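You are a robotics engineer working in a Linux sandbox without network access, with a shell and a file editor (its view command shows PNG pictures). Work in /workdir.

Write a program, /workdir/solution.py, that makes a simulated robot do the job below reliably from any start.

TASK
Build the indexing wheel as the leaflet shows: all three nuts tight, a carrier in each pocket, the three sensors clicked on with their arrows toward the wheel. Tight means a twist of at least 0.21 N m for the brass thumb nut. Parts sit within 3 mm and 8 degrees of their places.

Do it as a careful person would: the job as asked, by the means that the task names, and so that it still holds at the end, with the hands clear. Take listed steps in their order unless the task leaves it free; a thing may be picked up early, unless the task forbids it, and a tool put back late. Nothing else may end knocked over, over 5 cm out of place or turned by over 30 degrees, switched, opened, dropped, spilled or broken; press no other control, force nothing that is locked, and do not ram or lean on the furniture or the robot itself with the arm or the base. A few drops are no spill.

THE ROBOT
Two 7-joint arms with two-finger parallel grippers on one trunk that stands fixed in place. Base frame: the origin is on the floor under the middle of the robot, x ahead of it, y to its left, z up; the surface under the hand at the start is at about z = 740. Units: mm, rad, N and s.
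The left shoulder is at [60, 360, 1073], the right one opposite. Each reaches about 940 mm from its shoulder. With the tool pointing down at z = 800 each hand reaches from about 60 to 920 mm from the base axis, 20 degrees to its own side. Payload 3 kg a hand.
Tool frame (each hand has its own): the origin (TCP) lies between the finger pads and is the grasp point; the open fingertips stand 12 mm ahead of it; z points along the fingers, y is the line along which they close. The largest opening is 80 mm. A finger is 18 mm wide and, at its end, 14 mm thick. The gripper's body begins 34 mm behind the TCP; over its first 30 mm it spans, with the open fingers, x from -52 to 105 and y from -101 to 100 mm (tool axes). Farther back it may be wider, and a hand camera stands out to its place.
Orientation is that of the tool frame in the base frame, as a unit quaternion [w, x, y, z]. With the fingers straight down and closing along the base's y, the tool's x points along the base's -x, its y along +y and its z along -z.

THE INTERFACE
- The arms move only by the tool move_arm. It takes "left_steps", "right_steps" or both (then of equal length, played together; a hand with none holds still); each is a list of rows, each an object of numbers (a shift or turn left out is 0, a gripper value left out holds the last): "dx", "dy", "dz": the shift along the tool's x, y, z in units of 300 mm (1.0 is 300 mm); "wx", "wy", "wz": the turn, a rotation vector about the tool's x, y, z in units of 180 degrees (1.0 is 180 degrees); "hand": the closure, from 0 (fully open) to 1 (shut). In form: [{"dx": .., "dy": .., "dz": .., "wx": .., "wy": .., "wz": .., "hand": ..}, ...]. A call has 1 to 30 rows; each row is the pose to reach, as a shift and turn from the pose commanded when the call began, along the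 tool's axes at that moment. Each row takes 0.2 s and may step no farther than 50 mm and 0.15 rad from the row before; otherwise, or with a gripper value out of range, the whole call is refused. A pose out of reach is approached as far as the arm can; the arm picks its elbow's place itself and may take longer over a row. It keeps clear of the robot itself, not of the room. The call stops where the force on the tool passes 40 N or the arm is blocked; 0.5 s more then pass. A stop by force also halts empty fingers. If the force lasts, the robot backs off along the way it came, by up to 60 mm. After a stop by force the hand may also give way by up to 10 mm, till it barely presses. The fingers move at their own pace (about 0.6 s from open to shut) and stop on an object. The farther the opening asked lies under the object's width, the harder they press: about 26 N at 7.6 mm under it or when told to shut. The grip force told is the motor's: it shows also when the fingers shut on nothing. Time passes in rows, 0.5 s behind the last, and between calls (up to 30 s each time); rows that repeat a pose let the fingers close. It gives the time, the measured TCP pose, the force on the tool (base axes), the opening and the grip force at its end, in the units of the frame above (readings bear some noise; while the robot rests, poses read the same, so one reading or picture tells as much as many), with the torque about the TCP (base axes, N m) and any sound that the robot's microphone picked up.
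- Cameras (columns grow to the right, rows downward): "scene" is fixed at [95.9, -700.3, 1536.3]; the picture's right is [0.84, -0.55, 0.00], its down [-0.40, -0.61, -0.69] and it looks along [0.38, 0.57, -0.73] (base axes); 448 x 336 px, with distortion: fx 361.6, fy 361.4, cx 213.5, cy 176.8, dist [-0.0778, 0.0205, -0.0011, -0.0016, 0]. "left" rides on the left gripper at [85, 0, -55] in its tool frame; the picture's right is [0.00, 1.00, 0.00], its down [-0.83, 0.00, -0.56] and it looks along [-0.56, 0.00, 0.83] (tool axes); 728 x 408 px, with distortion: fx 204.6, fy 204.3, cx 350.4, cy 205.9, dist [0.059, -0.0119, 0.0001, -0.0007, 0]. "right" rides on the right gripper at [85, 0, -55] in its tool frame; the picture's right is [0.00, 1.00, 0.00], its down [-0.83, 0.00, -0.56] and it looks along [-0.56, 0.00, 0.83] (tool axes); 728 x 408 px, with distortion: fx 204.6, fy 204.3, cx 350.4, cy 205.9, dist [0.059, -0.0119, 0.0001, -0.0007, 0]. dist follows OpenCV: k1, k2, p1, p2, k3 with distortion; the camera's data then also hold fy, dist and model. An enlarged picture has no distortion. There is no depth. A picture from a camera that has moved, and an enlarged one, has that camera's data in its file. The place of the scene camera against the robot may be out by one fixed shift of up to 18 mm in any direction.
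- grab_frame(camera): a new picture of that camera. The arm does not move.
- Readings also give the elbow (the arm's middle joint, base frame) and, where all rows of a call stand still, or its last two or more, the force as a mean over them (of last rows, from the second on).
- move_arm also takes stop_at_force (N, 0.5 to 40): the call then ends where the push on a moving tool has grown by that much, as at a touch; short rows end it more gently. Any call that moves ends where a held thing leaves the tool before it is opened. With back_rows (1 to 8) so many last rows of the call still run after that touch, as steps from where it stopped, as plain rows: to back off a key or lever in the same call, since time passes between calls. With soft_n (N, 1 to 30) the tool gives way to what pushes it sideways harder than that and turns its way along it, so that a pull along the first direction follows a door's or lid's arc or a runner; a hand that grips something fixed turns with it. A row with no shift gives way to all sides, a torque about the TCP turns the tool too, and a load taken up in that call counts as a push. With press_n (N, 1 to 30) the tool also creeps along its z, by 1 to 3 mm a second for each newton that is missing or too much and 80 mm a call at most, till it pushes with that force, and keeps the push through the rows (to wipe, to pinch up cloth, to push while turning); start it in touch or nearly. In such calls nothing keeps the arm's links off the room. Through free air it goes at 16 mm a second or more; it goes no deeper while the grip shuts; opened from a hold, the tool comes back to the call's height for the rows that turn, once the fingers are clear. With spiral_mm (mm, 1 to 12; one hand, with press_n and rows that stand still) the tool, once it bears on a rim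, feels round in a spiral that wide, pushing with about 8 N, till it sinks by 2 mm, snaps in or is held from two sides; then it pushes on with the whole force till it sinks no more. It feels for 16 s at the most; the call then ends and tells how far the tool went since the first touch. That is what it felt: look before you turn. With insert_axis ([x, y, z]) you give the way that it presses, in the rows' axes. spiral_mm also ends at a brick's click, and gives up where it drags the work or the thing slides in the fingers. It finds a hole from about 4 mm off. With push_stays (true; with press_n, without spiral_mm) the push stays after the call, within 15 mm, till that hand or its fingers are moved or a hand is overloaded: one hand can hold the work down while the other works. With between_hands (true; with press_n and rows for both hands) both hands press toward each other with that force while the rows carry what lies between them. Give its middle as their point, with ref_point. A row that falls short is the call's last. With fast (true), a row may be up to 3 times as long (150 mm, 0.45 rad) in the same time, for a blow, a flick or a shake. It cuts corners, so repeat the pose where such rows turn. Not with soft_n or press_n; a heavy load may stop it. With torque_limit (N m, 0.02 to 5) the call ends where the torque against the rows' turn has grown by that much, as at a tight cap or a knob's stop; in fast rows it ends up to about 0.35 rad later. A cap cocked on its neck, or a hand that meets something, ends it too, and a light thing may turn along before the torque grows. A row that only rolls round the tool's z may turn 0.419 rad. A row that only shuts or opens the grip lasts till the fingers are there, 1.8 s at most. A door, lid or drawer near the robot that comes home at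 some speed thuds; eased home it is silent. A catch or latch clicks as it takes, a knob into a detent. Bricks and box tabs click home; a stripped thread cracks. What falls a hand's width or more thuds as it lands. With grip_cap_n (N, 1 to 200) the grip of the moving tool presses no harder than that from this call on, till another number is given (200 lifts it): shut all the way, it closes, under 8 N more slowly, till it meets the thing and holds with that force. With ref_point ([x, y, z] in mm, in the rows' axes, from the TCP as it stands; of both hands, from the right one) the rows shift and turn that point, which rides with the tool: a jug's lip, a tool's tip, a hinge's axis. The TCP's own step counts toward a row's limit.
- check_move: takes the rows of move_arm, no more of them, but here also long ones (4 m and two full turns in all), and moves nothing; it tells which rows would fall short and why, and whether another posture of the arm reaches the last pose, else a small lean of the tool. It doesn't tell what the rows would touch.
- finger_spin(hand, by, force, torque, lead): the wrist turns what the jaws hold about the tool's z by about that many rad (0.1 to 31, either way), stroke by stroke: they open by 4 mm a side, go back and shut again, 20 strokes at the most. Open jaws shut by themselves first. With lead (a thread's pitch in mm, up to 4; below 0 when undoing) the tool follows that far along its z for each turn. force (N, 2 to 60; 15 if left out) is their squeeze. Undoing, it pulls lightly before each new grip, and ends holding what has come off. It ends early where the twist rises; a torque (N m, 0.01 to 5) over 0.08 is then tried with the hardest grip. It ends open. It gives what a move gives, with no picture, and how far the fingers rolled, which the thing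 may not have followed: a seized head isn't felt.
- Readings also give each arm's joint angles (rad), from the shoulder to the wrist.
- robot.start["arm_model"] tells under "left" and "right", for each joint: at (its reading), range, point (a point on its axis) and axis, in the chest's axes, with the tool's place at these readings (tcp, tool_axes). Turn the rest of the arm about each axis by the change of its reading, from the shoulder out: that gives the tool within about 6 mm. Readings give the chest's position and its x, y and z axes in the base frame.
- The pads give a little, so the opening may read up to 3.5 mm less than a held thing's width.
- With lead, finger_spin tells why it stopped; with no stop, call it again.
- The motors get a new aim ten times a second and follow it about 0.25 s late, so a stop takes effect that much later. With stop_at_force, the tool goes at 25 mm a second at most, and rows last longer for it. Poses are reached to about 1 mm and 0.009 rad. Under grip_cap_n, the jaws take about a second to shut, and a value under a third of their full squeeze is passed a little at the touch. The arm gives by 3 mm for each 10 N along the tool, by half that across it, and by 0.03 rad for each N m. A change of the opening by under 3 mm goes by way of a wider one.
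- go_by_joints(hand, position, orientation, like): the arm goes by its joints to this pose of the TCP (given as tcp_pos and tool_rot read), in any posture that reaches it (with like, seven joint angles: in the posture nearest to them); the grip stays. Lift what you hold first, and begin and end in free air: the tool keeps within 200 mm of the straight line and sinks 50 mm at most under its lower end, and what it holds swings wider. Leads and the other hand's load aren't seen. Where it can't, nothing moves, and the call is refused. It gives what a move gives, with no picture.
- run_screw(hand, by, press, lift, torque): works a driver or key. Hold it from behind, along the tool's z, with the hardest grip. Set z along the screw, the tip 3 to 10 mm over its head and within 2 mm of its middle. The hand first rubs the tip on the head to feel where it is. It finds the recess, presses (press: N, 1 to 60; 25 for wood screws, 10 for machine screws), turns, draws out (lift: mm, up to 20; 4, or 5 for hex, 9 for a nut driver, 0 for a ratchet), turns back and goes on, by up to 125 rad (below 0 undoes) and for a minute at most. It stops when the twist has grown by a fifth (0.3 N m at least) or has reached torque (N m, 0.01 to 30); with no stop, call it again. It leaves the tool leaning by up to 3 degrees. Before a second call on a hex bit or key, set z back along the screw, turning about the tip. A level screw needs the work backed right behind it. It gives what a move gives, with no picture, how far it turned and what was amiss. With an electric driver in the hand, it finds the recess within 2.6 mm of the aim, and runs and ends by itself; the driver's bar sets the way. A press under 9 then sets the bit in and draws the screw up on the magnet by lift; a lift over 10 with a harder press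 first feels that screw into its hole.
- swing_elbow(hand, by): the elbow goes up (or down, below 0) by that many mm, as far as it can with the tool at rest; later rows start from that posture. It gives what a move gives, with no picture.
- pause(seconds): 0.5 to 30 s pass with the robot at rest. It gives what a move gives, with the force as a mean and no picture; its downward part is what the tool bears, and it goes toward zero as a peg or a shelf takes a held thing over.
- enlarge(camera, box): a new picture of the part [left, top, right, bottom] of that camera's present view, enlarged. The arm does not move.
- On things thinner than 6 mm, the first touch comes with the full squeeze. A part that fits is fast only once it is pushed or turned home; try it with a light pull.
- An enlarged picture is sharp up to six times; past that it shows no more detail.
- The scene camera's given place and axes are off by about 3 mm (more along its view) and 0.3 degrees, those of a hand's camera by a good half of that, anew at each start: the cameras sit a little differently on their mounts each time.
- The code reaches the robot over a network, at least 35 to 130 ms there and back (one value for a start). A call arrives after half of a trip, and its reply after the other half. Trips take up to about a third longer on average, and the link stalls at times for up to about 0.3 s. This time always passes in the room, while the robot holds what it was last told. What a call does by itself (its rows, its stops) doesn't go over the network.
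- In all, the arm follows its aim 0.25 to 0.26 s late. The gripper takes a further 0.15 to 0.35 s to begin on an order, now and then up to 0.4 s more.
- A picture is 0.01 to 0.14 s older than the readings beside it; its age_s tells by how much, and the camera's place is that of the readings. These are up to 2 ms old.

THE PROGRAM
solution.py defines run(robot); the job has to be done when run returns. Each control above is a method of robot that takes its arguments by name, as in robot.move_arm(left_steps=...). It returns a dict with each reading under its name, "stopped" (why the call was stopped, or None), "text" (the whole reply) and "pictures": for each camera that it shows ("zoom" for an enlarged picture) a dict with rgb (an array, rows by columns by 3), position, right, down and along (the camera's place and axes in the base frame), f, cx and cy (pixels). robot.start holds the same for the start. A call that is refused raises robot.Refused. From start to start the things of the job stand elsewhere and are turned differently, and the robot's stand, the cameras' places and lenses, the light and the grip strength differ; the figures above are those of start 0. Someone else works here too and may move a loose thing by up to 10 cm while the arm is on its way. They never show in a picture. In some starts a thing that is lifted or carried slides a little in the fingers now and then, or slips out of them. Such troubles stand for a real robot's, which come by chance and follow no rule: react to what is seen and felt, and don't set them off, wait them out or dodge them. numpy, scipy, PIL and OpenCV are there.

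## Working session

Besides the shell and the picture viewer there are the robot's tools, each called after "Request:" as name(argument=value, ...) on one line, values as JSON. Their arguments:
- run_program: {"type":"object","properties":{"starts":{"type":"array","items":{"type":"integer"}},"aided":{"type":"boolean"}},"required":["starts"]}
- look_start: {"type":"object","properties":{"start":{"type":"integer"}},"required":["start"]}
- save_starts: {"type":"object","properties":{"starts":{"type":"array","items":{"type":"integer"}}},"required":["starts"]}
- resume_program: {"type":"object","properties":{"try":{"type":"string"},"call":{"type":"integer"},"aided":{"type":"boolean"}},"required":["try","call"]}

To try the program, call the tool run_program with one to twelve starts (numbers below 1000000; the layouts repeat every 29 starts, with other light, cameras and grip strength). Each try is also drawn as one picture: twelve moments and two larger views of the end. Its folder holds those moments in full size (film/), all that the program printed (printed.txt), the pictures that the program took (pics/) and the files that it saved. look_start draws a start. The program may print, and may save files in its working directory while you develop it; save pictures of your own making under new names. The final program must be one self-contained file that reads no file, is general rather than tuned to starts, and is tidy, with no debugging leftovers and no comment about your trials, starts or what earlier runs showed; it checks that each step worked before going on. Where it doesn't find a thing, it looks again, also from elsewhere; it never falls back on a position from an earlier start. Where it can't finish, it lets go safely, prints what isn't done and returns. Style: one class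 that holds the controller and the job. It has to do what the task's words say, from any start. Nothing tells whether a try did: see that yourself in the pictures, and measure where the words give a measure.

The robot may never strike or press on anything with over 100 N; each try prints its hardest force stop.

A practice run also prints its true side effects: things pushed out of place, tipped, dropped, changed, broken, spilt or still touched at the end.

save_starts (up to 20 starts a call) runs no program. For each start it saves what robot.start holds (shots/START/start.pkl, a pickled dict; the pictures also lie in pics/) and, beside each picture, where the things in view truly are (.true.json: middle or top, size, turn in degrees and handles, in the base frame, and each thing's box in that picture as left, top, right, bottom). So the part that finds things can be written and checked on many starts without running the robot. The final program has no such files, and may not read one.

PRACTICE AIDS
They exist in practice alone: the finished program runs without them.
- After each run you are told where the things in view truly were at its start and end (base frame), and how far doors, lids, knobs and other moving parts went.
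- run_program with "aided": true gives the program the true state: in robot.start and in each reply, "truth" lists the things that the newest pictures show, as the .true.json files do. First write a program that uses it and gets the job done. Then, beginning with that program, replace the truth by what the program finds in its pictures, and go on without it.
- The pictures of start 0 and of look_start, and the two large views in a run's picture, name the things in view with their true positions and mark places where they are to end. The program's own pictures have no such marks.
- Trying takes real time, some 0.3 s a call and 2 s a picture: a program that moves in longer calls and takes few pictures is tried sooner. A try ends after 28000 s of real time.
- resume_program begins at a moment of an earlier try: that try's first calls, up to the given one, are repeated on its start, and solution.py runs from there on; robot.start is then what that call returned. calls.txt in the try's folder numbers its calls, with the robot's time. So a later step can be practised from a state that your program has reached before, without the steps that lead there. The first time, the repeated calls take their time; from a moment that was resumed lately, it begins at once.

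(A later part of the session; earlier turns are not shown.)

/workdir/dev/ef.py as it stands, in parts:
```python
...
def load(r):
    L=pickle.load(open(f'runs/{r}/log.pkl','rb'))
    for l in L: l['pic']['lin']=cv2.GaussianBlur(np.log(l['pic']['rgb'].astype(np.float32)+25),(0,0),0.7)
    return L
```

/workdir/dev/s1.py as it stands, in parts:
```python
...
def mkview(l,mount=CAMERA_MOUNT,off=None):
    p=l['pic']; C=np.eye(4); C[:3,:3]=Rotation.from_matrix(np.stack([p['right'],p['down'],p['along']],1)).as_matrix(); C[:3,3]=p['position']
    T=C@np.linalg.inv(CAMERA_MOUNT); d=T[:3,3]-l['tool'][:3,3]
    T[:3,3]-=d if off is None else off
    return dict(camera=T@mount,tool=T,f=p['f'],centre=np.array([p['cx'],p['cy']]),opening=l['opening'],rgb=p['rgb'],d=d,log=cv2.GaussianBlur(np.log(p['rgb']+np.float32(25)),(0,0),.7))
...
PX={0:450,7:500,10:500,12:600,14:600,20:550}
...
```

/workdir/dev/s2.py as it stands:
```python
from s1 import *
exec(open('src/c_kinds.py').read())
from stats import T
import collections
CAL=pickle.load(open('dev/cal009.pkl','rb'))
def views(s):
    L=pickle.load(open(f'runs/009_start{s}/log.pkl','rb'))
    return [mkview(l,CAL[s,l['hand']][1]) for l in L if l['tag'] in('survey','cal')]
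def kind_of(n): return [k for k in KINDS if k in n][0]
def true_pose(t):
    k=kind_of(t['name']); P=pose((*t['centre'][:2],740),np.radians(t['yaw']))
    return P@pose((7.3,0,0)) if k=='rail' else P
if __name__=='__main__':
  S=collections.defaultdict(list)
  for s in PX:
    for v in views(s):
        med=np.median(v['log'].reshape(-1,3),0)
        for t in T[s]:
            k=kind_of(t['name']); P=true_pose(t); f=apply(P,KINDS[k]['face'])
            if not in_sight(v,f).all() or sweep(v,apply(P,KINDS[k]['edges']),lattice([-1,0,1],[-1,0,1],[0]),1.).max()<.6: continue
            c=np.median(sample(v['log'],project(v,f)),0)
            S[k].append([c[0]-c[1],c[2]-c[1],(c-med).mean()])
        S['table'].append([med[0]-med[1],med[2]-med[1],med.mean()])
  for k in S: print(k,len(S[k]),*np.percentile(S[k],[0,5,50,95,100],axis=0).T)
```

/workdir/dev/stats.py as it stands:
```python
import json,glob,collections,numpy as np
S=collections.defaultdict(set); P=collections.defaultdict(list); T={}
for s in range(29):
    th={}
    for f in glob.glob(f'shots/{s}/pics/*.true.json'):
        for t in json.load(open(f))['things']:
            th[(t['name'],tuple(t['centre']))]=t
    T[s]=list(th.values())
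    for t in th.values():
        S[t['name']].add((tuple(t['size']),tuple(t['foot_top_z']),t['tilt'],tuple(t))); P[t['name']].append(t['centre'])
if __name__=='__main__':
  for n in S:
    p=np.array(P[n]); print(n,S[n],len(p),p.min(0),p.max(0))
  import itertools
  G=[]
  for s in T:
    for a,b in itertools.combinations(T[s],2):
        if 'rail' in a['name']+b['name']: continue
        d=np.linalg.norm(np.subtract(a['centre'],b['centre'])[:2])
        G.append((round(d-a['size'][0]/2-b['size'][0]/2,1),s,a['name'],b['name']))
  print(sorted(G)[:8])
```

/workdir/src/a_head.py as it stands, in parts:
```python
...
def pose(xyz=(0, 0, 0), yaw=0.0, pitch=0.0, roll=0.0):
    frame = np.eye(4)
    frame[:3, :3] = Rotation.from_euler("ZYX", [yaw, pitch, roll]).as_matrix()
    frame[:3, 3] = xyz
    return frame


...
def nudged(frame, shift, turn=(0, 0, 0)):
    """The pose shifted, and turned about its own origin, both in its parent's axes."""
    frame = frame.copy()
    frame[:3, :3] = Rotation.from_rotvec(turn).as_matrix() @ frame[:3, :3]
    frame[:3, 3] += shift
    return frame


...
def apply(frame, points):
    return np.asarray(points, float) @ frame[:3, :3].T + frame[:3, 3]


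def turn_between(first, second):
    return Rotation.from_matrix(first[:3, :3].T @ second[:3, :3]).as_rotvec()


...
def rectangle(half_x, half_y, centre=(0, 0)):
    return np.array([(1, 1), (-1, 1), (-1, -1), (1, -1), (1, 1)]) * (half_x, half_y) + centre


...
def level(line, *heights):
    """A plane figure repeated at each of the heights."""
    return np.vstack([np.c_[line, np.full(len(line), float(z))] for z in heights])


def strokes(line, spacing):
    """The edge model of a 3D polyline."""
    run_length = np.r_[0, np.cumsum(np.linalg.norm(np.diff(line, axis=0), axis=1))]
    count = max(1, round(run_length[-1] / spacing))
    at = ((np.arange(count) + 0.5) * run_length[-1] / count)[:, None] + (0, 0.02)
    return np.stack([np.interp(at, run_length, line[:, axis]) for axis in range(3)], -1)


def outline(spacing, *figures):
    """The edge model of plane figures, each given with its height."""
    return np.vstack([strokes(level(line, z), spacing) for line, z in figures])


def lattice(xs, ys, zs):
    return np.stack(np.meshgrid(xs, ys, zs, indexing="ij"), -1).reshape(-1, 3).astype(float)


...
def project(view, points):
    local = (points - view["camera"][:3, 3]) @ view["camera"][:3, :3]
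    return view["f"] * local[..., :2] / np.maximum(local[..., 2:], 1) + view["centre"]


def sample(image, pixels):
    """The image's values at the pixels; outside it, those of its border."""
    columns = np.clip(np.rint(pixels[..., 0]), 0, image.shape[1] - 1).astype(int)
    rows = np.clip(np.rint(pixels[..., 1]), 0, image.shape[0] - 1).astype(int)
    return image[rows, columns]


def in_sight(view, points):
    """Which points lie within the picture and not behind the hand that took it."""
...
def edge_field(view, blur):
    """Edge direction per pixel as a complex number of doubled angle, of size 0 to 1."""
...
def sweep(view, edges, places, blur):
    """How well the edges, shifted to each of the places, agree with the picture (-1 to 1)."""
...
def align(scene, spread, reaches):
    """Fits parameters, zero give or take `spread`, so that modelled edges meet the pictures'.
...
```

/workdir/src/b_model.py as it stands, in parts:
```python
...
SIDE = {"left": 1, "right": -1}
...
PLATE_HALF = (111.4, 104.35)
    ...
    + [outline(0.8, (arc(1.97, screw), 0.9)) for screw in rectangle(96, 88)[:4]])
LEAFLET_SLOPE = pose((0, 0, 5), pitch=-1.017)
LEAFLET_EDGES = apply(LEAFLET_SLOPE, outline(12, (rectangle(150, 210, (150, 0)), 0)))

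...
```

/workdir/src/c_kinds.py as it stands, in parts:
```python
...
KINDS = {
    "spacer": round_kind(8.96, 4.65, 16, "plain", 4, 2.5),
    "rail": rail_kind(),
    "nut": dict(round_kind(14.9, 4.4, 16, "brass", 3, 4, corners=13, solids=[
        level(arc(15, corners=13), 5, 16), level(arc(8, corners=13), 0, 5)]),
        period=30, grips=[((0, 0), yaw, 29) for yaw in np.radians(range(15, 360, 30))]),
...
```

```bash
cd /workdir; cat > src/d_find.py <<'E'


# ----------------------------------------------------------------------------- finding parts

def tone_mask(view, tone):
    """Which pixels may be of the named colour."""
    if ("tone", tone) not in view:
        log = view["log"]
        red, blue = log[..., 0] - log[..., 1], log[..., 2] - log[..., 1]
        light = log.mean(2) - np.median(log[::4, ::4])
        view["tone", tone] = {
            "purple": (blue > 0.22) & (red < blue - 0.06),
            "green": red < -0.22,
            "brass": (blue < -0.28) & (red > -0.1) & (red < 0.6),
            "orange": (red > 0.45) & (blue < -0.1),
            "dark": (light < -0.15) & (abs(red) < 0.25) & (blue > -0.08),
            "plain": (light > -0.6) & (abs(red) < 0.25) & (blue > -0.15) & (blue < 0.3),
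        }[tone].astype(np.float32)
    return view["tone", tone]


def refine(views, kind, guess, slack):
    """The pose near the guess, on the same level, that fits best, and the share of edges met."""
    edges = KINDS[kind]["edges"]
    scale = max(view["f"] / np.linalg.norm(guess[:3, 3] - view["camera"][:3, 3]) for view in views)
    reaches = np.geomspace(np.clip(slack * scale, 3, 20), 1.5 + scale / 6, 6)
    spin = 0.1 if KINDS[kind]["period"] else 1e-6

    def shifted(x):
        return nudged(guess, (x[0], x[1], 0), (0, 0, x[2]))

    x, share = align(lambda x: [(view, apply(shifted(x), edges)) for view in views],
                     (slack, slack, spin), reaches)
    return shifted(x), share


def candidates(view, kind, places):
    """Poses, among the places, at which this view may show a standing part of the kind."""
    model = KINDS[kind]
    tops = places + (0, 0, model["height"])
    pixels = project(view, tops)
    inside = np.all((pixels > 0) & (pixels < view["log"].shape[1::-1]), axis=1)
    if not inside.any():
        return []
    scale = view["f"] / np.median(np.linalg.norm(tops[inside] - view["camera"][:3, 3], axis=1))
    window = (int(36 * scale) | 1,) * 2
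    blur = round(max(1.0, 0.6 * scale), 1)
    inside &= sample(cv2.blur(abs(edge_field(view, blur)), window), pixels) > 0.15
    inside &= sample(cv2.blur(tone_mask(view, model["tone"]), window), pixels) > 0.12
    places = places[inside]
    if not len(places):
        return []
    sparse = model["edges"][::1 + len(model["edges"]) // 64]
    best, best_yaw = np.zeros(len(places)), np.zeros(len(places))
    for yaw in np.radians(np.arange(0, model["period"] or 1, 15 if model["period"] == 30 else 5)):
        turn = pose(yaw=yaw)
        face = project(view, places[:, None] + apply(turn, model["face"]))
        likely = np.flatnonzero(sample(tone_mask(view, model["tone"]), face).mean(1) > 0.7)
        if len(likely):
            score = sweep(view, apply(turn, sparse), places[likely], blur)
            better = likely[score > best[likely]]
            best[likely] = np.maximum(best[likely], score)
            best_yaw[better] = yaw
    poses = []
    while best.max() > 0.4 and len(poses) < model["count"] + 3:
        index = best.argmax()
        poses.append(pose(places[index], best_yaw[index]))
        best[np.linalg.norm(places - places[index], axis=1) < 16] = 0
    return poses


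def find_parts(views, kinds, places, hidden):
    """The standing parts that the views show, as (kind, pose) pairs, the surest first.

    `hidden(view, points)` tells which points the fixed things hide from a view.
    """
    rated = []
    for view, kind in itertools.product(views, kinds):
        model = KINDS[kind]
        free = places[~hidden(view, places + (0, 0, model["height"]))]
        for guess in candidates(view, kind, free):
            if any(other == kind and share > 0.8 and distance(guess, found) < 8
                   for share, other, found in rated):
                continue
            face = apply(guess, model["face"])
            showing = [v for v in views if (in_sight(v, face) & ~hidden(v, face)).mean() > 0.85]
            if not showing:
                continue
            found, share = refine(showing, kind, guess, 3)
            edges = apply(found, model["edges"])
            agreement = np.mean([sweep(v, edges, np.zeros((1, 3)), 1.0) for v in showing])
            tone = np.mean([sample(tone_mask(v, model["tone"]), project(v, face)) for v in showing])
            if tone > 0.3 and min(share, agreement) > 0.5:
                rated.append(((share + agreement) / 2, kind, found))
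    parts = []
    for share, kind, found in sorted(rated, key=lambda entry: -entry[0]):
        if all(distance(found, other) > 17 for _, other, _ in parts):
            parts.append((kind, found, share))
    return parts
E
python3 - <<'E'
import re
s=open('/workdir/src/a_head.py').read()
s=s.replace('''def turn_between(''','''def distance(first, second):
    return np.linalg.norm(first[:3, 3] - second[:3, 3])


def turn_between(''')
s+='''

def behind(view, points, frame, half_x, half_y):
    """Which points a rectangle in the frame's xy plane hides from the view."""
    to_frame = np.linalg.inv(frame)
    eye, points = apply(to_frame, view["camera"][:3, 3]), apply(to_frame, points)
    share = eye[2] / (eye[2] - points[:, 2:] + 1e-9)
    cut = abs(eye + share * (points - eye))
    return (share[:, 0] > 0) & (share[:, 0] < 1.01) & (cut[:, 0] < half_x) & (cut[:, 1] < half_y)
'''
open('/workdir/src/a_head.py','w').write(s)
s=open('/workdir/src/b_model.py').read()
s=s.replace('''LEAFLET_SLOPE = pose((0, 0, 5), pitch=-1.017)
LEAFLET_EDGES = apply(LEAFLET_SLOPE, outline(12, (rectangle(150, 210, (150, 0)), 0)))''','''LEAFLET_HALF = (150, 210)
LEAFLET_SHEET = pose((0, 0, 5), pitch=-1.017) @ pose((150, 0, 0))    # from its foot's front edge
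LEAFLET_EDGES = apply(LEAFLET_SHEET, outline(12, (rectangle(*LEAFLET_HALF), 0)))''')
open('/workdir/src/b_model.py','w').write(s)
E
cat > dev/s3.py <<'E'
from s2 import *
exec(open('src/d_find.py').read())
for s in PX:
    L=pickle.load(open(f'runs/009_start{s}/log.pkl','rb'))
    V=[mkview(l,CAL[s,l['hand']][1]) for l in L if l['tag'] in('survey',)]
    P=CAL[s,'right'][0]; t0=time.time()
    first=mkview(L[0],CAL[s,'right'][1])
    VV=V+[first]
    places=lattice(P[0,3]+np.arange(150,300,3),P[1,3]+np.arange(-90,90,3),[740])
    E=LEAFLET_EDGES[::2]; res=[]
    for yaw in np.arange(-10,11)*.02:
        e=apply(pose(yaw=yaw),E); sc=0
        for v in VV:
            m=in_sight(v,e[:,0]+places.mean(0))
            if m.sum()>5: sc=sc+sweep(v,e[m],places,1.5)*m.sum()
        res.append((sc.max(),yaw,sc.argmax()))
    sc,yaw,i=max(res); G=pose(places[i],yaw)
    x,q=align(lambda x:[(v,apply(nudged(G,(x[0],x[1],x[4]),(0,x[3],x[2])),LEAFLET_EDGES)) for v in VV],[5,5,.03,.02,2],(6,4,3,2,2))
    G=nudged(G,(x[0],x[1],0),(0,0,x[2]))
    print(s,'leaflet',G[:2,3]-P[:2,3],round(yaw+x[2],3),x[3:]*[100,1],round(q,2),round(time.time()-t0,1))
    hidden=lambda v,p: behind(v,p,P,*PLATE_HALF)|behind(v,p,G@LEAFLET_SHEET,*LEAFLET_HALF)
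    places=lattice(P[0,3]+np.arange(-250,400,1.5),P[1,3]+np.arange(-600,510,1.5),[740])
    t0=time.time()
    F=find_parts(V,KINDS,places,hidden)
    print('  time',round(time.time()-t0,1),len(F))
    o=[]
    for k,p,q in F:
        e=[np.linalg.norm(true_pose(t)[:2,3]-p[:2,3]) for t in T[s] if k in t['name']]
        o.append(f"{k}:{q:.2f}"+(f"/{min(e):.1f}" if e and min(e)<3 else f"@{p[0,3]:.0f},{p[1,3]:.0f}"))
    print('  ',' '.join(o))
E
python3 dev/s3.py
```

```text
0 leaflet [191.12  46.2 ] 0.072 [-2.45  0.63] 0.54 1.4
  time 48.8 20
   spacer:0.99/0.7 carrier:0.97/0.4 carrier:0.97/0.8 wheel:0.96/0.4 carrier:0.95/0.5 wheel:0.95/0.4 carrier:0.94/0.4 ring:0.94/0.5 spacer:0.92/0.5 nut:0.91/0.3 spacer:0.90/0.4 collar:0.90/0.5 nut:0.89@251,206 spacer:0.88/0.7 rail:0.87/0.3 nut:0.85/0.4 rail:0.84/0.3 sensor:0.84@664,-303 sensor:0.82@680,-178 scanner:0.81@255,-378
7 leaflet [188.27  22.94] 0.037 [-2.64  0.8 ] 0.49 1.3
  time 30.1 22
   spacer:0.99/0.8 spacer:0.98/0.3 carrier:0.98/0.1 ring:0.97/0.8 collar:0.96/1.9 carrier:0.96/0.7 nut:0.95/1.4 carrier:0.95/0.4 carrier:0.94/0.4 wheel:0.93/1.1 nut:0.93/0.7 spacer:0.92/0.5 nut:0.90@453,163 rail:0.89/0.9 spacer:0.88/0.5 wheel:0.86/0.6 rail:0.86/0.2 sensor:0.85@508,-356 scanner:0.84@644,-3 sensor:0.81@659,-221 collar:0.54@409,-179 collar:0.52@411,257
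10 leaflet [217.7   -8.49] -0.016 [-2.23  0.34] 0.44 1.1
  time 50.8 20
   carrier:0.97/0.8 carrier:0.97/0.9 nut:0.96@342,398 ring:0.96/0.9 nut:0.95/0.5 wheel:0.95/1.1 nut:0.94/0.3 wheel:0.94/0.9 collar:0.93/0.7 carrier:0.91/0.5 carrier:0.91/0.3 spacer:0.89/0.6 spacer:0.87/0.7 rail:0.87/0.9 sensor:0.85@718,-262 scanner:0.84@667,9 spacer:0.83/0.5 sensor:0.82@339,29 spacer:0.81/0.5 rail:0.81/0.7
12 leaflet [210.45 -28.1 ] -0.035 [-1.6  0.4] 0.4 1.0
  time 70.2 20
   carrier:0.98/0.8 carrier:0.97/1.0 carrier:0.96/0.8 carrier:0.95/1.0 wheel:0.95/0.6 spacer:0.95/1.1 ring:0.95/1.8 spacer:0.94/0.6 spacer:0.93/1.3 collar:0.90/1.2 nut:0.87/1.5 nut:0.87@497,340 spacer:0.86/1.6 rail:0.86/1.3 wheel:0.86/1.2 sensor:0.83@570,-176 nut:0.80/0.9 scanner:0.78@414,-316 rail:0.77/1.8 sensor:0.76@513,-140
14 leaflet [189.41  30.51] 0.005 [-1.83 -0.67] 0.45 1.1
  time 50.2 20
   carrier:0.94/0.3 carrier:0.94/0.5 carrier:0.91/0.9 spacer:0.91/0.7 wheel:0.90/1.1 wheel:0.90/0.2 carrier:0.89/1.0 nut:0.89/0.7 spacer:0.88/0.6 nut:0.87/0.6 nut:0.86@398,383 spacer:0.86/0.6 ring:0.86/0.5 spacer:0.85/0.8 rail:0.84/1.4 scanner:0.83@452,-99 collar:0.83/0.9 rail:0.80/1.2 sensor:0.80@597,-399 sensor:0.76@643,-454
20 leaflet [205.08  57.22] -0.072 [-2.16 -0.04] 0.43 1.2
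  time 30.0 20
   spacer:0.96/0.6 carrier:0.96/0.7 carrier:0.95/0.7 carrier:0.94/0.5 carrier:0.94/0.9 wheel:0.93/0.2 spacer:0.92/0.9 nut:0.92/0.6 spacer:0.90/0.1 nut:0.88/0.7 ring:0.87/0.6 sensor:0.87@555,-240 wheel:0.86/0.8 spacer:0.86/0.3 sensor:0.84@414,-300 rail:0.83/0.3 scanner:0.82@708,-238 rail:0.81/0.3 collar:0.80/0.7 nut:0.79@362,438
```

```bash
cd /workdir; cat > dev/s4.py <<'E'
from s2 import *
exec(open('src/d_find.py').read())
LF={0:(191.1,46.2,.072),7:(188.3,22.9,.037),10:(217.7,-8.5,-.016),12:(210.4,-28.1,-.035),14:(189.4,30.5,.005),20:(205,57.2,-.072)}
for s in PX:
    L=pickle.load(open(f'runs/009_start{s}/log.pkl','rb'))
    for h in SIDE:
        W=np.array([Rotation.from_matrix(mkview(l)['tool'][:3,:3]@l['tool'][:3,:3].T).as_rotvec() for l in L if l['hand']==h])*1000
        V=[mkview(l,CAL[s,h][1]) for l in L if l['hand']==h]
        e=[]
        for t in T[s]:
            k=kind_of(t['name']); G=true_pose(t)
            for v in V:
                if in_sight(v,apply(G,KINDS[k]['face'])).all():
                    F,q=refine([v],k,G,3)
                    if q>.85: e.append(F[:2,3]-G[:2,3])
        print(s,h,'rot',W.mean(0),W.std(0),'part err',np.mean(e,0),np.std(e,0))
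    P=CAL[s,'right'][0]
    VV=[mkview(l,CAL[s,l['hand']][1]) for l in L]
    G=pose((P[0,3]+LF[s][0],P[1,3]+LF[s][1],740),LF[s][2])
    def sc(x):
        e=apply(nudged(G,(x[0],x[1],5+x[4]),(0,0,x[2]))@pose(pitch=-1.045+x[3])@pose((150+x[5],0,0)),outline(12,(rectangle(150,210),0))*[1+x[5]/150,1+x[6]/210,1])
        return [(v,e) for v in VV]
    x,q=align(sc,[5,5,.03,.02,2,5,5],(10,8,6,4,3,2,2)); print('  leaf',x*[1,1,100,100,1,1,1],q)
    # table edges
    for ax,rng,line in ((1,np.arange(400,700,2.),level([(-200,0),(400,0)],0)),(0,np.arange(330,600,2.),level([(0,-500),(0,500)],0)),(0,np.arange(-350,-150,2.),level([(0,-500),(0,500)],0))):
        pl=np.tile([P[0,3],P[1,3],740],(len(rng),1)); pl[:,ax]+=rng; e=strokes(line,10); tot=0
        for v in VV:
            m=in_sight(v,e[:,0]+pl.mean(0))
            if m.sum()>5: tot=tot+sweep(v,e[m],pl,1.5)*m.sum()
        print('  edge',ax,rng[np.argsort(-tot)[:6]],np.sort(-tot)[[0,5,20]].round())
E
python3 dev/s4.py
```

```text
0 left rot [ 0.01 -1.14 -0.86] [0.7  0.63 0.67] part err [0.14 0.12] [0.36 0.36]
0 right rot [-0.01 -0.96 -0.77] [0.96 0.99 0.93] part err [0.   0.68] [0.49 0.86]
  leaf [-0.09  0.15  0.05  0.15  0.7   0.    0.13] 0.42028985507246375
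  edge 1 [522. 508. 524. 520. 510. 518.] [-153. -125.  -23.]
  edge 0 [572. 568. 570. 574. 566. 576.] [-21. -15.  -9.]
  edge 0 [-240. -238. -242. -288. -286. -290.] [-299. -208.  -17.]
7 left rot [0.26 0.05 1.75] [1.31 1.16 1.35] part err [-0.2  -0.27] [0.85 0.78]
7 right rot [-0.37 -0.27  1.49] [0.76 0.97 1.29] part err [-0.09  0.17] [0.45 0.56]
  leaf [-0.15  0.13  0.06 -0.32  0.18  0.    0.14] 0.3967391304347826
  edge 1 [522. 508. 520. 506. 518. 524.] [-168. -147.  -25.]
  edge 0 [594. 596. 598. 588. 590. 592.] [-33. -31. -15.]
  edge 0 [-240. -238. -242. -236. -338. -336.] [-392. -116.  -16.]
10 left rot [-0.11  0.53 -0.37] [0.79 1.01 0.96] part err [-0.42 -0.21] [0.45 0.57]
10 right rot [-0.38  0.19 -0.14] [0.79 0.92 0.9 ] part err [-0.39  0.17] [0.46 0.5 ]
  leaf [-0.09 -0.03  0.02  0.16  0.4  -0.    0.26] 0.3269927536231884
  edge 1 [522. 508. 520. 524. 506. 518.] [-161. -142.  -20.]
  edge 0 [384. 386. 382. 388. 380. 390.] [-35. -29. -11.]
  edge 0 [-240. -238. -242. -244. -236. -338.] [-394. -139.  -22.]
12 left rot [-1.8  -0.74  1.67] [0.94 0.78 1.83] part err [ 0.03 -0.96] [0.49 0.5 ]
12 right rot [-2.48 -0.91  0.54] [0.86 0.93 1.08] part err [-0.03 -0.74] [0.57 0.66]
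  leaf [ 0.1   0.06  0.32 -0.76  0.28  0.    0.31] 0.34148550724637683
  edge 1 [522. 508. 520. 506. 518. 524.] [-144. -124.  -18.]
  edge 0 [548. 550. 546. 540. 544. 542.] [-64. -60. -46.]
  edge 0 [-240. -242. -238. -244. -236. -246.] [-366.  -52.   -2.]
14 left rot [ 0.39  0.6  -0.21] [1.03 1.05 1.4 ] part err [-0.39  0.17] [0.56 0.65]
14 right rot [-0.31  1.07 -0.36] [1.12 0.86 1.29] part err [-0.49 -0.04] [0.91 0.64]
  leaf [-0.07 -0.2  -0.1  -1.41 -0.85  0.    0.63] 0.3759057971014493
  edge 1 [522. 508. 520. 524. 510. 518.] [-149. -129.  -18.]
  edge 0 [530. 532. 528. 526. 524. 564.] [-54. -48. -42.]
  edge 0 [-240. -238. -242. -236. -244. -246.] [-397.  -39.  -10.]
20 left rot [-0.35 -0.8   0.09] [0.92 0.75 0.74] part err [ 0.18 -0.52] [0.82 0.82]
20 right rot [-0.56 -0.48 -0.51] [1.32 0.62 1.  ] part err [-0.01 -0.13] [0.66 0.58]
  leaf [ 0.06 -0.18 -0.15 -0.18 -0.01 -0.    0.25] 0.36231884057971014
  edge 1 [522. 520. 508. 506. 518. 524.] [-151. -128.  -18.]
  edge 0 [372. 426. 444. 432. 434. 430.] [-17. -16. -13.]
  edge 0 [-240. -238. -242. -244. -236. -174.] [-397.  -36.  -13.]
```

```bash
cd /workdir; echo ------; cat src/a_head.py; echo ------; cat src/b_model.py
```

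```text
------
"""Builds the indexing wheel that the leaflet shows, with two arms and their hand cameras.

Lengths are in mm and angles in rad. A pose is a 4 x 4 matrix in the robot's base frame. A part's
frame has its origin in the middle of its foot; the plate's frame has it on top, under the shaft,
with x toward the tall post. An edge model is an array of short 3D strokes, shaped (n, 2, 3).
"""
import itertools
import re

import cv2
import numpy as np
from scipy.spatial.transform import Rotation


# ---------------------------------------------------------------------------------- geometry

def pose(xyz=(0, 0, 0), yaw=0.0, pitch=0.0, roll=0.0):
    frame = np.eye(4)
    frame[:3, :3] = Rotation.from_euler("ZYX", [yaw, pitch, roll]).as_matrix()
    frame[:3, 3] = xyz
    return frame


def tool_pose(xyz, yaw=0.0, lean=0.0):
    """Fingers down, the camera looking along `yaw`; a positive lean raises the camera."""
    return pose(xyz, yaw, lean + np.pi)


def nudged(frame, shift, turn=(0, 0, 0)):
    """The pose shifted, and turned about its own origin, both in its parent's axes."""
    frame = frame.copy()
    frame[:3, :3] = Rotation.from_rotvec(turn).as_matrix() @ frame[:3, :3]
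    frame[:3, 3] += shift
    return frame


def raised(frame, height):
    return nudged(frame, (0, 0, height))


def apply(frame, points):
    return np.asarray(points, float) @ frame[:3, :3].T + frame[:3, 3]


def distance(first, second):
    return np.linalg.norm(first[:3, 3] - second[:3, 3])


def turn_between(first, second):
    return Rotation.from_matrix(first[:3, :3].T @ second[:3, :3]).as_rotvec()


def wrap(angle):
    return (angle + np.pi) % (2 * np.pi) - np.pi


def arc(radius, centre=(0, 0), first=0, last=360, corners=73):
    angles = np.radians(np.linspace(first, last, corners))
    return np.c_[np.cos(angles), np.sin(angles)] * radius + centre


def rectangle(half_x, half_y, centre=(0, 0)):
    return np.array([(1, 1), (-1, 1), (-1, -1), (1, -1), (1, 1)]) * (half_x, half_y) + centre


def arrow(tip, tail, half_width):
    return np.array([(tip, 0), (tail, half_width), (tail, -half_width), (tip, 0)])


def level(line, *heights):
    """A plane figure repeated at each of the heights."""
    return np.vstack([np.c_[line, np.full(len(line), float(z))] for z in heights])


def strokes(line, spacing):
    """The edge model of a 3D polyline."""
    run_length = np.r_[0, np.cumsum(np.linalg.norm(np.diff(line, axis=0), axis=1))]
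    count = max(1, round(run_length[-1] / spacing))
    at = ((np.arange(count) + 0.5) * run_length[-1] / count)[:, None] + (0, 0.02)
    return np.stack([np.interp(at, run_length, line[:, axis]) for axis in range(3)], -1)


def outline(spacing, *figures):
    """The edge model of plane figures, each given with its height."""
    return np.vstack([strokes(level(line, z), spacing) for line, z in figures])


def lattice(xs, ys, zs):
    return np.stack(np.meshgrid(xs, ys, zs, indexing="ij"), -1).reshape(-1, 3).astype(float)


# ------------------------------------------------------------------------------------ vision

def project(view, points):
    local = (points - view["camera"][:3, 3]) @ view["camera"][:3, :3]
    return view["f"] * local[..., :2] / np.maximum(local[..., 2:], 1) + view["centre"]


def sample(image, pixels):
    """The image's values at the pixels; outside it, those of its border."""
    columns = np.clip(np.rint(pixels[..., 0]), 0, image.shape[1] - 1).astype(int)
    rows = np.clip(np.rint(pixels[..., 1]), 0, image.shape[0] - 1).astype(int)
    return image[rows, columns]


def in_sight(view, points):
    """Which points lie within the picture and not behind the hand that took it."""
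    pixels = project(view, points)
    seen = np.all((pixels > 3) & (pixels < np.array(view["log"].shape[1::-1]) - 4), axis=1)
    to_tool = np.linalg.inv(view["tool"])
    eye = apply(to_tool, view["camera"][:3, 3])
    rays = apply(to_tool, points) - eye + 1e-9
    for box in hand_boxes(view["opening"])[:5]:
        cuts = (box[:, None] - eye) / rays
        enter, leave = cuts.min(0).max(1), cuts.max(0).min(1)
        seen &= (enter > leave) | (enter > 0.995)
    return seen


def edge_field(view, blur):
    """Edge direction per pixel as a complex number of doubled angle, of size 0 to 1."""
    if ("field", blur) not in view:
        smooth = cv2.GaussianBlur(view["log"], (0, 0), blur)
        down, right = np.gradient(smooth, axis=(0, 1))
        tensor = ((right + 1j * down) ** 2).sum(2)
        field = -tensor / (abs(tensor) + (0.035 / (blur + 0.3)) ** 2)
        field[[0, -1]] = field[:, [0, -1]] = 0
        view["field", blur] = field
    return view["field", blur]


def sweep(view, edges, places, blur):
    """How well the edges, shifted to each of the places, agree with the picture (-1 to 1)."""
    scores = []
    for chunk in np.array_split(places, 1 + len(places) * len(edges) // 200000):
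        pixels = project(view, chunk[:, None, None] + edges)
        along = (pixels[:, :, 1] - pixels[:, :, 0]) @ (1, -1j)
        along /= abs(along) + 1e-12
        scores.append((sample(edge_field(view, blur), pixels[:, :, 0]) * along ** 2).real.mean(1))
    return np.concatenate(scores)


def nearest_edges(view, edges, reach):
    """For each stroke: the picture's edge within `reach` pixels, its normal and a weight."""
    pixels = project(view, edges)
    at, along = pixels[:, 0], pixels[:, 1] - pixels[:, 0]
    along /= np.linalg.norm(along, axis=1, keepdims=True) + 1e-12
    normal = along[:, ::-1] * (-1, 1)
    steps = np.arange(-reach - 1.5, reach + 1.6, 0.5)
    profile = 0
    for side in (-1, 0, 1):
        spots = (at + side * along)[:, None] + steps[:, None] * normal[:, None]
        profile = profile + cv2.remap(view["log"], spots.astype(np.float32), None,
                                      cv2.INTER_LINEAR, borderMode=cv2.BORDER_REPLICATE) / 3
    slope = np.linalg.norm(profile[:, 4:] - profile[:, :-4], axis=2)
    before, middle, after, steps = slope[:, :-2], slope[:, 1:-1], slope[:, 2:], steps[3:-3]
    merit = (middle >= np.maximum(before, after)) * middle / (middle + 0.15)
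    best = np.arange(len(at)), (merit * np.exp(-0.5 * (steps / reach) ** 2)).argmax(1)
    bend = np.maximum(2 * middle - before - after, 1e-6)[best]
    offset = steps[best[1]] + np.clip(0.25 * (after - before)[best] / bend, -0.25, 0.25)
    weight = (merit[best] > 0) * np.clip((middle[best] - 0.025) / 0.07, 0, 1)
    return at + offset[:, None] * normal, normal, weight


def align(scene, spread, reaches):
    """Fits parameters, zero give or take `spread`, so that modelled edges meet the pictures'.

    `scene(parameters)` lists (view, edges) pairs. Returns the parameters and the share of the
    edges in sight that were met.
    """
    spread = np.asarray(spread, float)
    x = np.zeros(len(spread))

    def drawn(parameters):
        return np.vstack([project(view, edges[:, 0]) for view, edges in scene(parameters * spread)])

    for reach in reaches:
        pairs = scene(x * spread)
        found = [nearest_edges(view, edges, reach) for view, edges in pairs]
        target, normal, weight = (np.concatenate(column) for column in zip(*found))
        seen = np.concatenate([in_sight(view, edges[:, 0]) for view, edges in pairs])
        here = drawn(x)
        miss = ((here - target) * normal).sum(1)
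        slopes = np.stack([((drawn(x + 1e-4 * unit) - here) * normal).sum(1) * 1e4
                           for unit in np.eye(len(x))], 1)
        step = np.zeros(len(x))
        for _ in range(6):
            trust = seen * weight / (1 + ((miss + slopes @ step) * 4 / reach) ** 2)
            step = -np.linalg.solve(slopes.T @ (slopes * trust[:, None]) + np.eye(len(x)),
                                    slopes.T @ (trust * miss) + x)
        x = x + step
    met = seen & (weight > 0.2) & (abs(miss + slopes @ step) < 0.6 * reaches[-1])
    return x * spread, met.sum() / max(seen.sum(), 0.4 * len(seen))


def behind(view, points, frame, half_x, half_y):
    """Which points a rectangle in the frame's xy plane hides from the view."""
    to_frame = np.linalg.inv(frame)
    eye, points = apply(to_frame, view["camera"][:3, 3]), apply(to_frame, points)
    share = eye[2] / (eye[2] - points[:, 2:] + 1e-9)
    cut = abs(eye + share * (points - eye))
    return (share[:, 0] > 0) & (share[:, 0] < 1.01) & (cut[:, 0] < half_x) & (cut[:, 1] < half_y)
------


# ------------------------------------------------------------------------------- the robot

SHOULDER = {"left": np.array([60.0, 360.0, 1073.0]), "right": np.array([60.0, -360.0, 1073.0])}
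SIDE = {"left": 1, "right": -1}
UPPER_ARM, FOREARM = 326.6, 392.8
WRIST_BEHIND, WRIST_ASIDE = 207.0, 88.0    # the wrist's centre as seen from the TCP
WRIST_REACH = (228.0, 706.0)               # its usable distance from the shoulder
FINGERTIP = 12.0
FULL_OPENING = 80.0
CAMERA_MOUNT = np.array([[0, -0.82701, -0.56219, 85], [1, 0, 0, 0],
                         [0, -0.56219, 0.82701, -55], [0, 0, 0, 1]])


def hand_boxes(opening):
    """Lowest and highest corner, in the tool's frame, of boxes that enclose the hand."""
    pad = opening / 2
    return np.array([
        [(-9, pad, -9), (9, pad + 15, 12)], [(-9, -pad - 15, -9), (9, -pad, 12)],
        [(-11, pad + 5, -34), (11, pad + 27, -9)], [(-11, -pad - 27, -34), (11, -pad - 5, -9)],
        [(-20, -102, -64), (20, 102, -34)],          # palm
        [(-30, -106, -108), (30, 106, -64)],
        [(-53, -20, -98), (-20, 20, -49)],           # box on the back
        [(72, -14, -98), (108, 14, -55)],            # camera
        [(20, -7, -112), (85, 7, -74)],              # its stalk
        [(-47, -90, -160), (47, 90, -108)],          # flange
    ])


# --------------------------------------------------------------------------------- the kit

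TABLE_Z = 740.0
PLATE_HEIGHT = 45.7
PLATE_HALF = (111.4, 104.35)
RAIL_RADIUS = 81.0
PINS = [(46.46, 66.35), (-46.46, -66.35)]
STUDS = [(46.46, -66.35), (-46.46, 66.35)]
PEGS = [(-94.0, 30.0), (-94.0, -30.0)]
POST = (98.0, 0.0)
PLATE_EDGES = np.vstack(
    [outline(6, (rectangle(*PLATE_HALF), 0))]
    + [outline(0.8, (arc(1.97, screw), 0.9)) for screw in rectangle(96, 88)[:4]])
LEAFLET_HALF = (150, 210)
LEAFLET_SHEET = pose((0, 0, 5), pitch=-1.017) @ pose((150, 0, 0))    # from its foot's front edge
LEAFLET_EDGES = apply(LEAFLET_SHEET, outline(12, (rectangle(*LEAFLET_HALF), 0)))


def plate_edges(plate, view):
    """The plate's rim, its screws, and the flanks of its two black pins as this view sees them."""
    eye = apply(np.linalg.inv(plate), view["camera"][:3, 3])[:2]
    edges = [PLATE_EDGES]
    for pin, side in itertools.product(PINS, (-3.83, 3.83)):
        across = (pin - eye)[::-1] * (-1, 1) / np.linalg.norm(pin - eye)
        edges.append(strokes(level([pin + side * across], 6, 31), 2.5))
    return apply(plate, np.vstack(edges))
```

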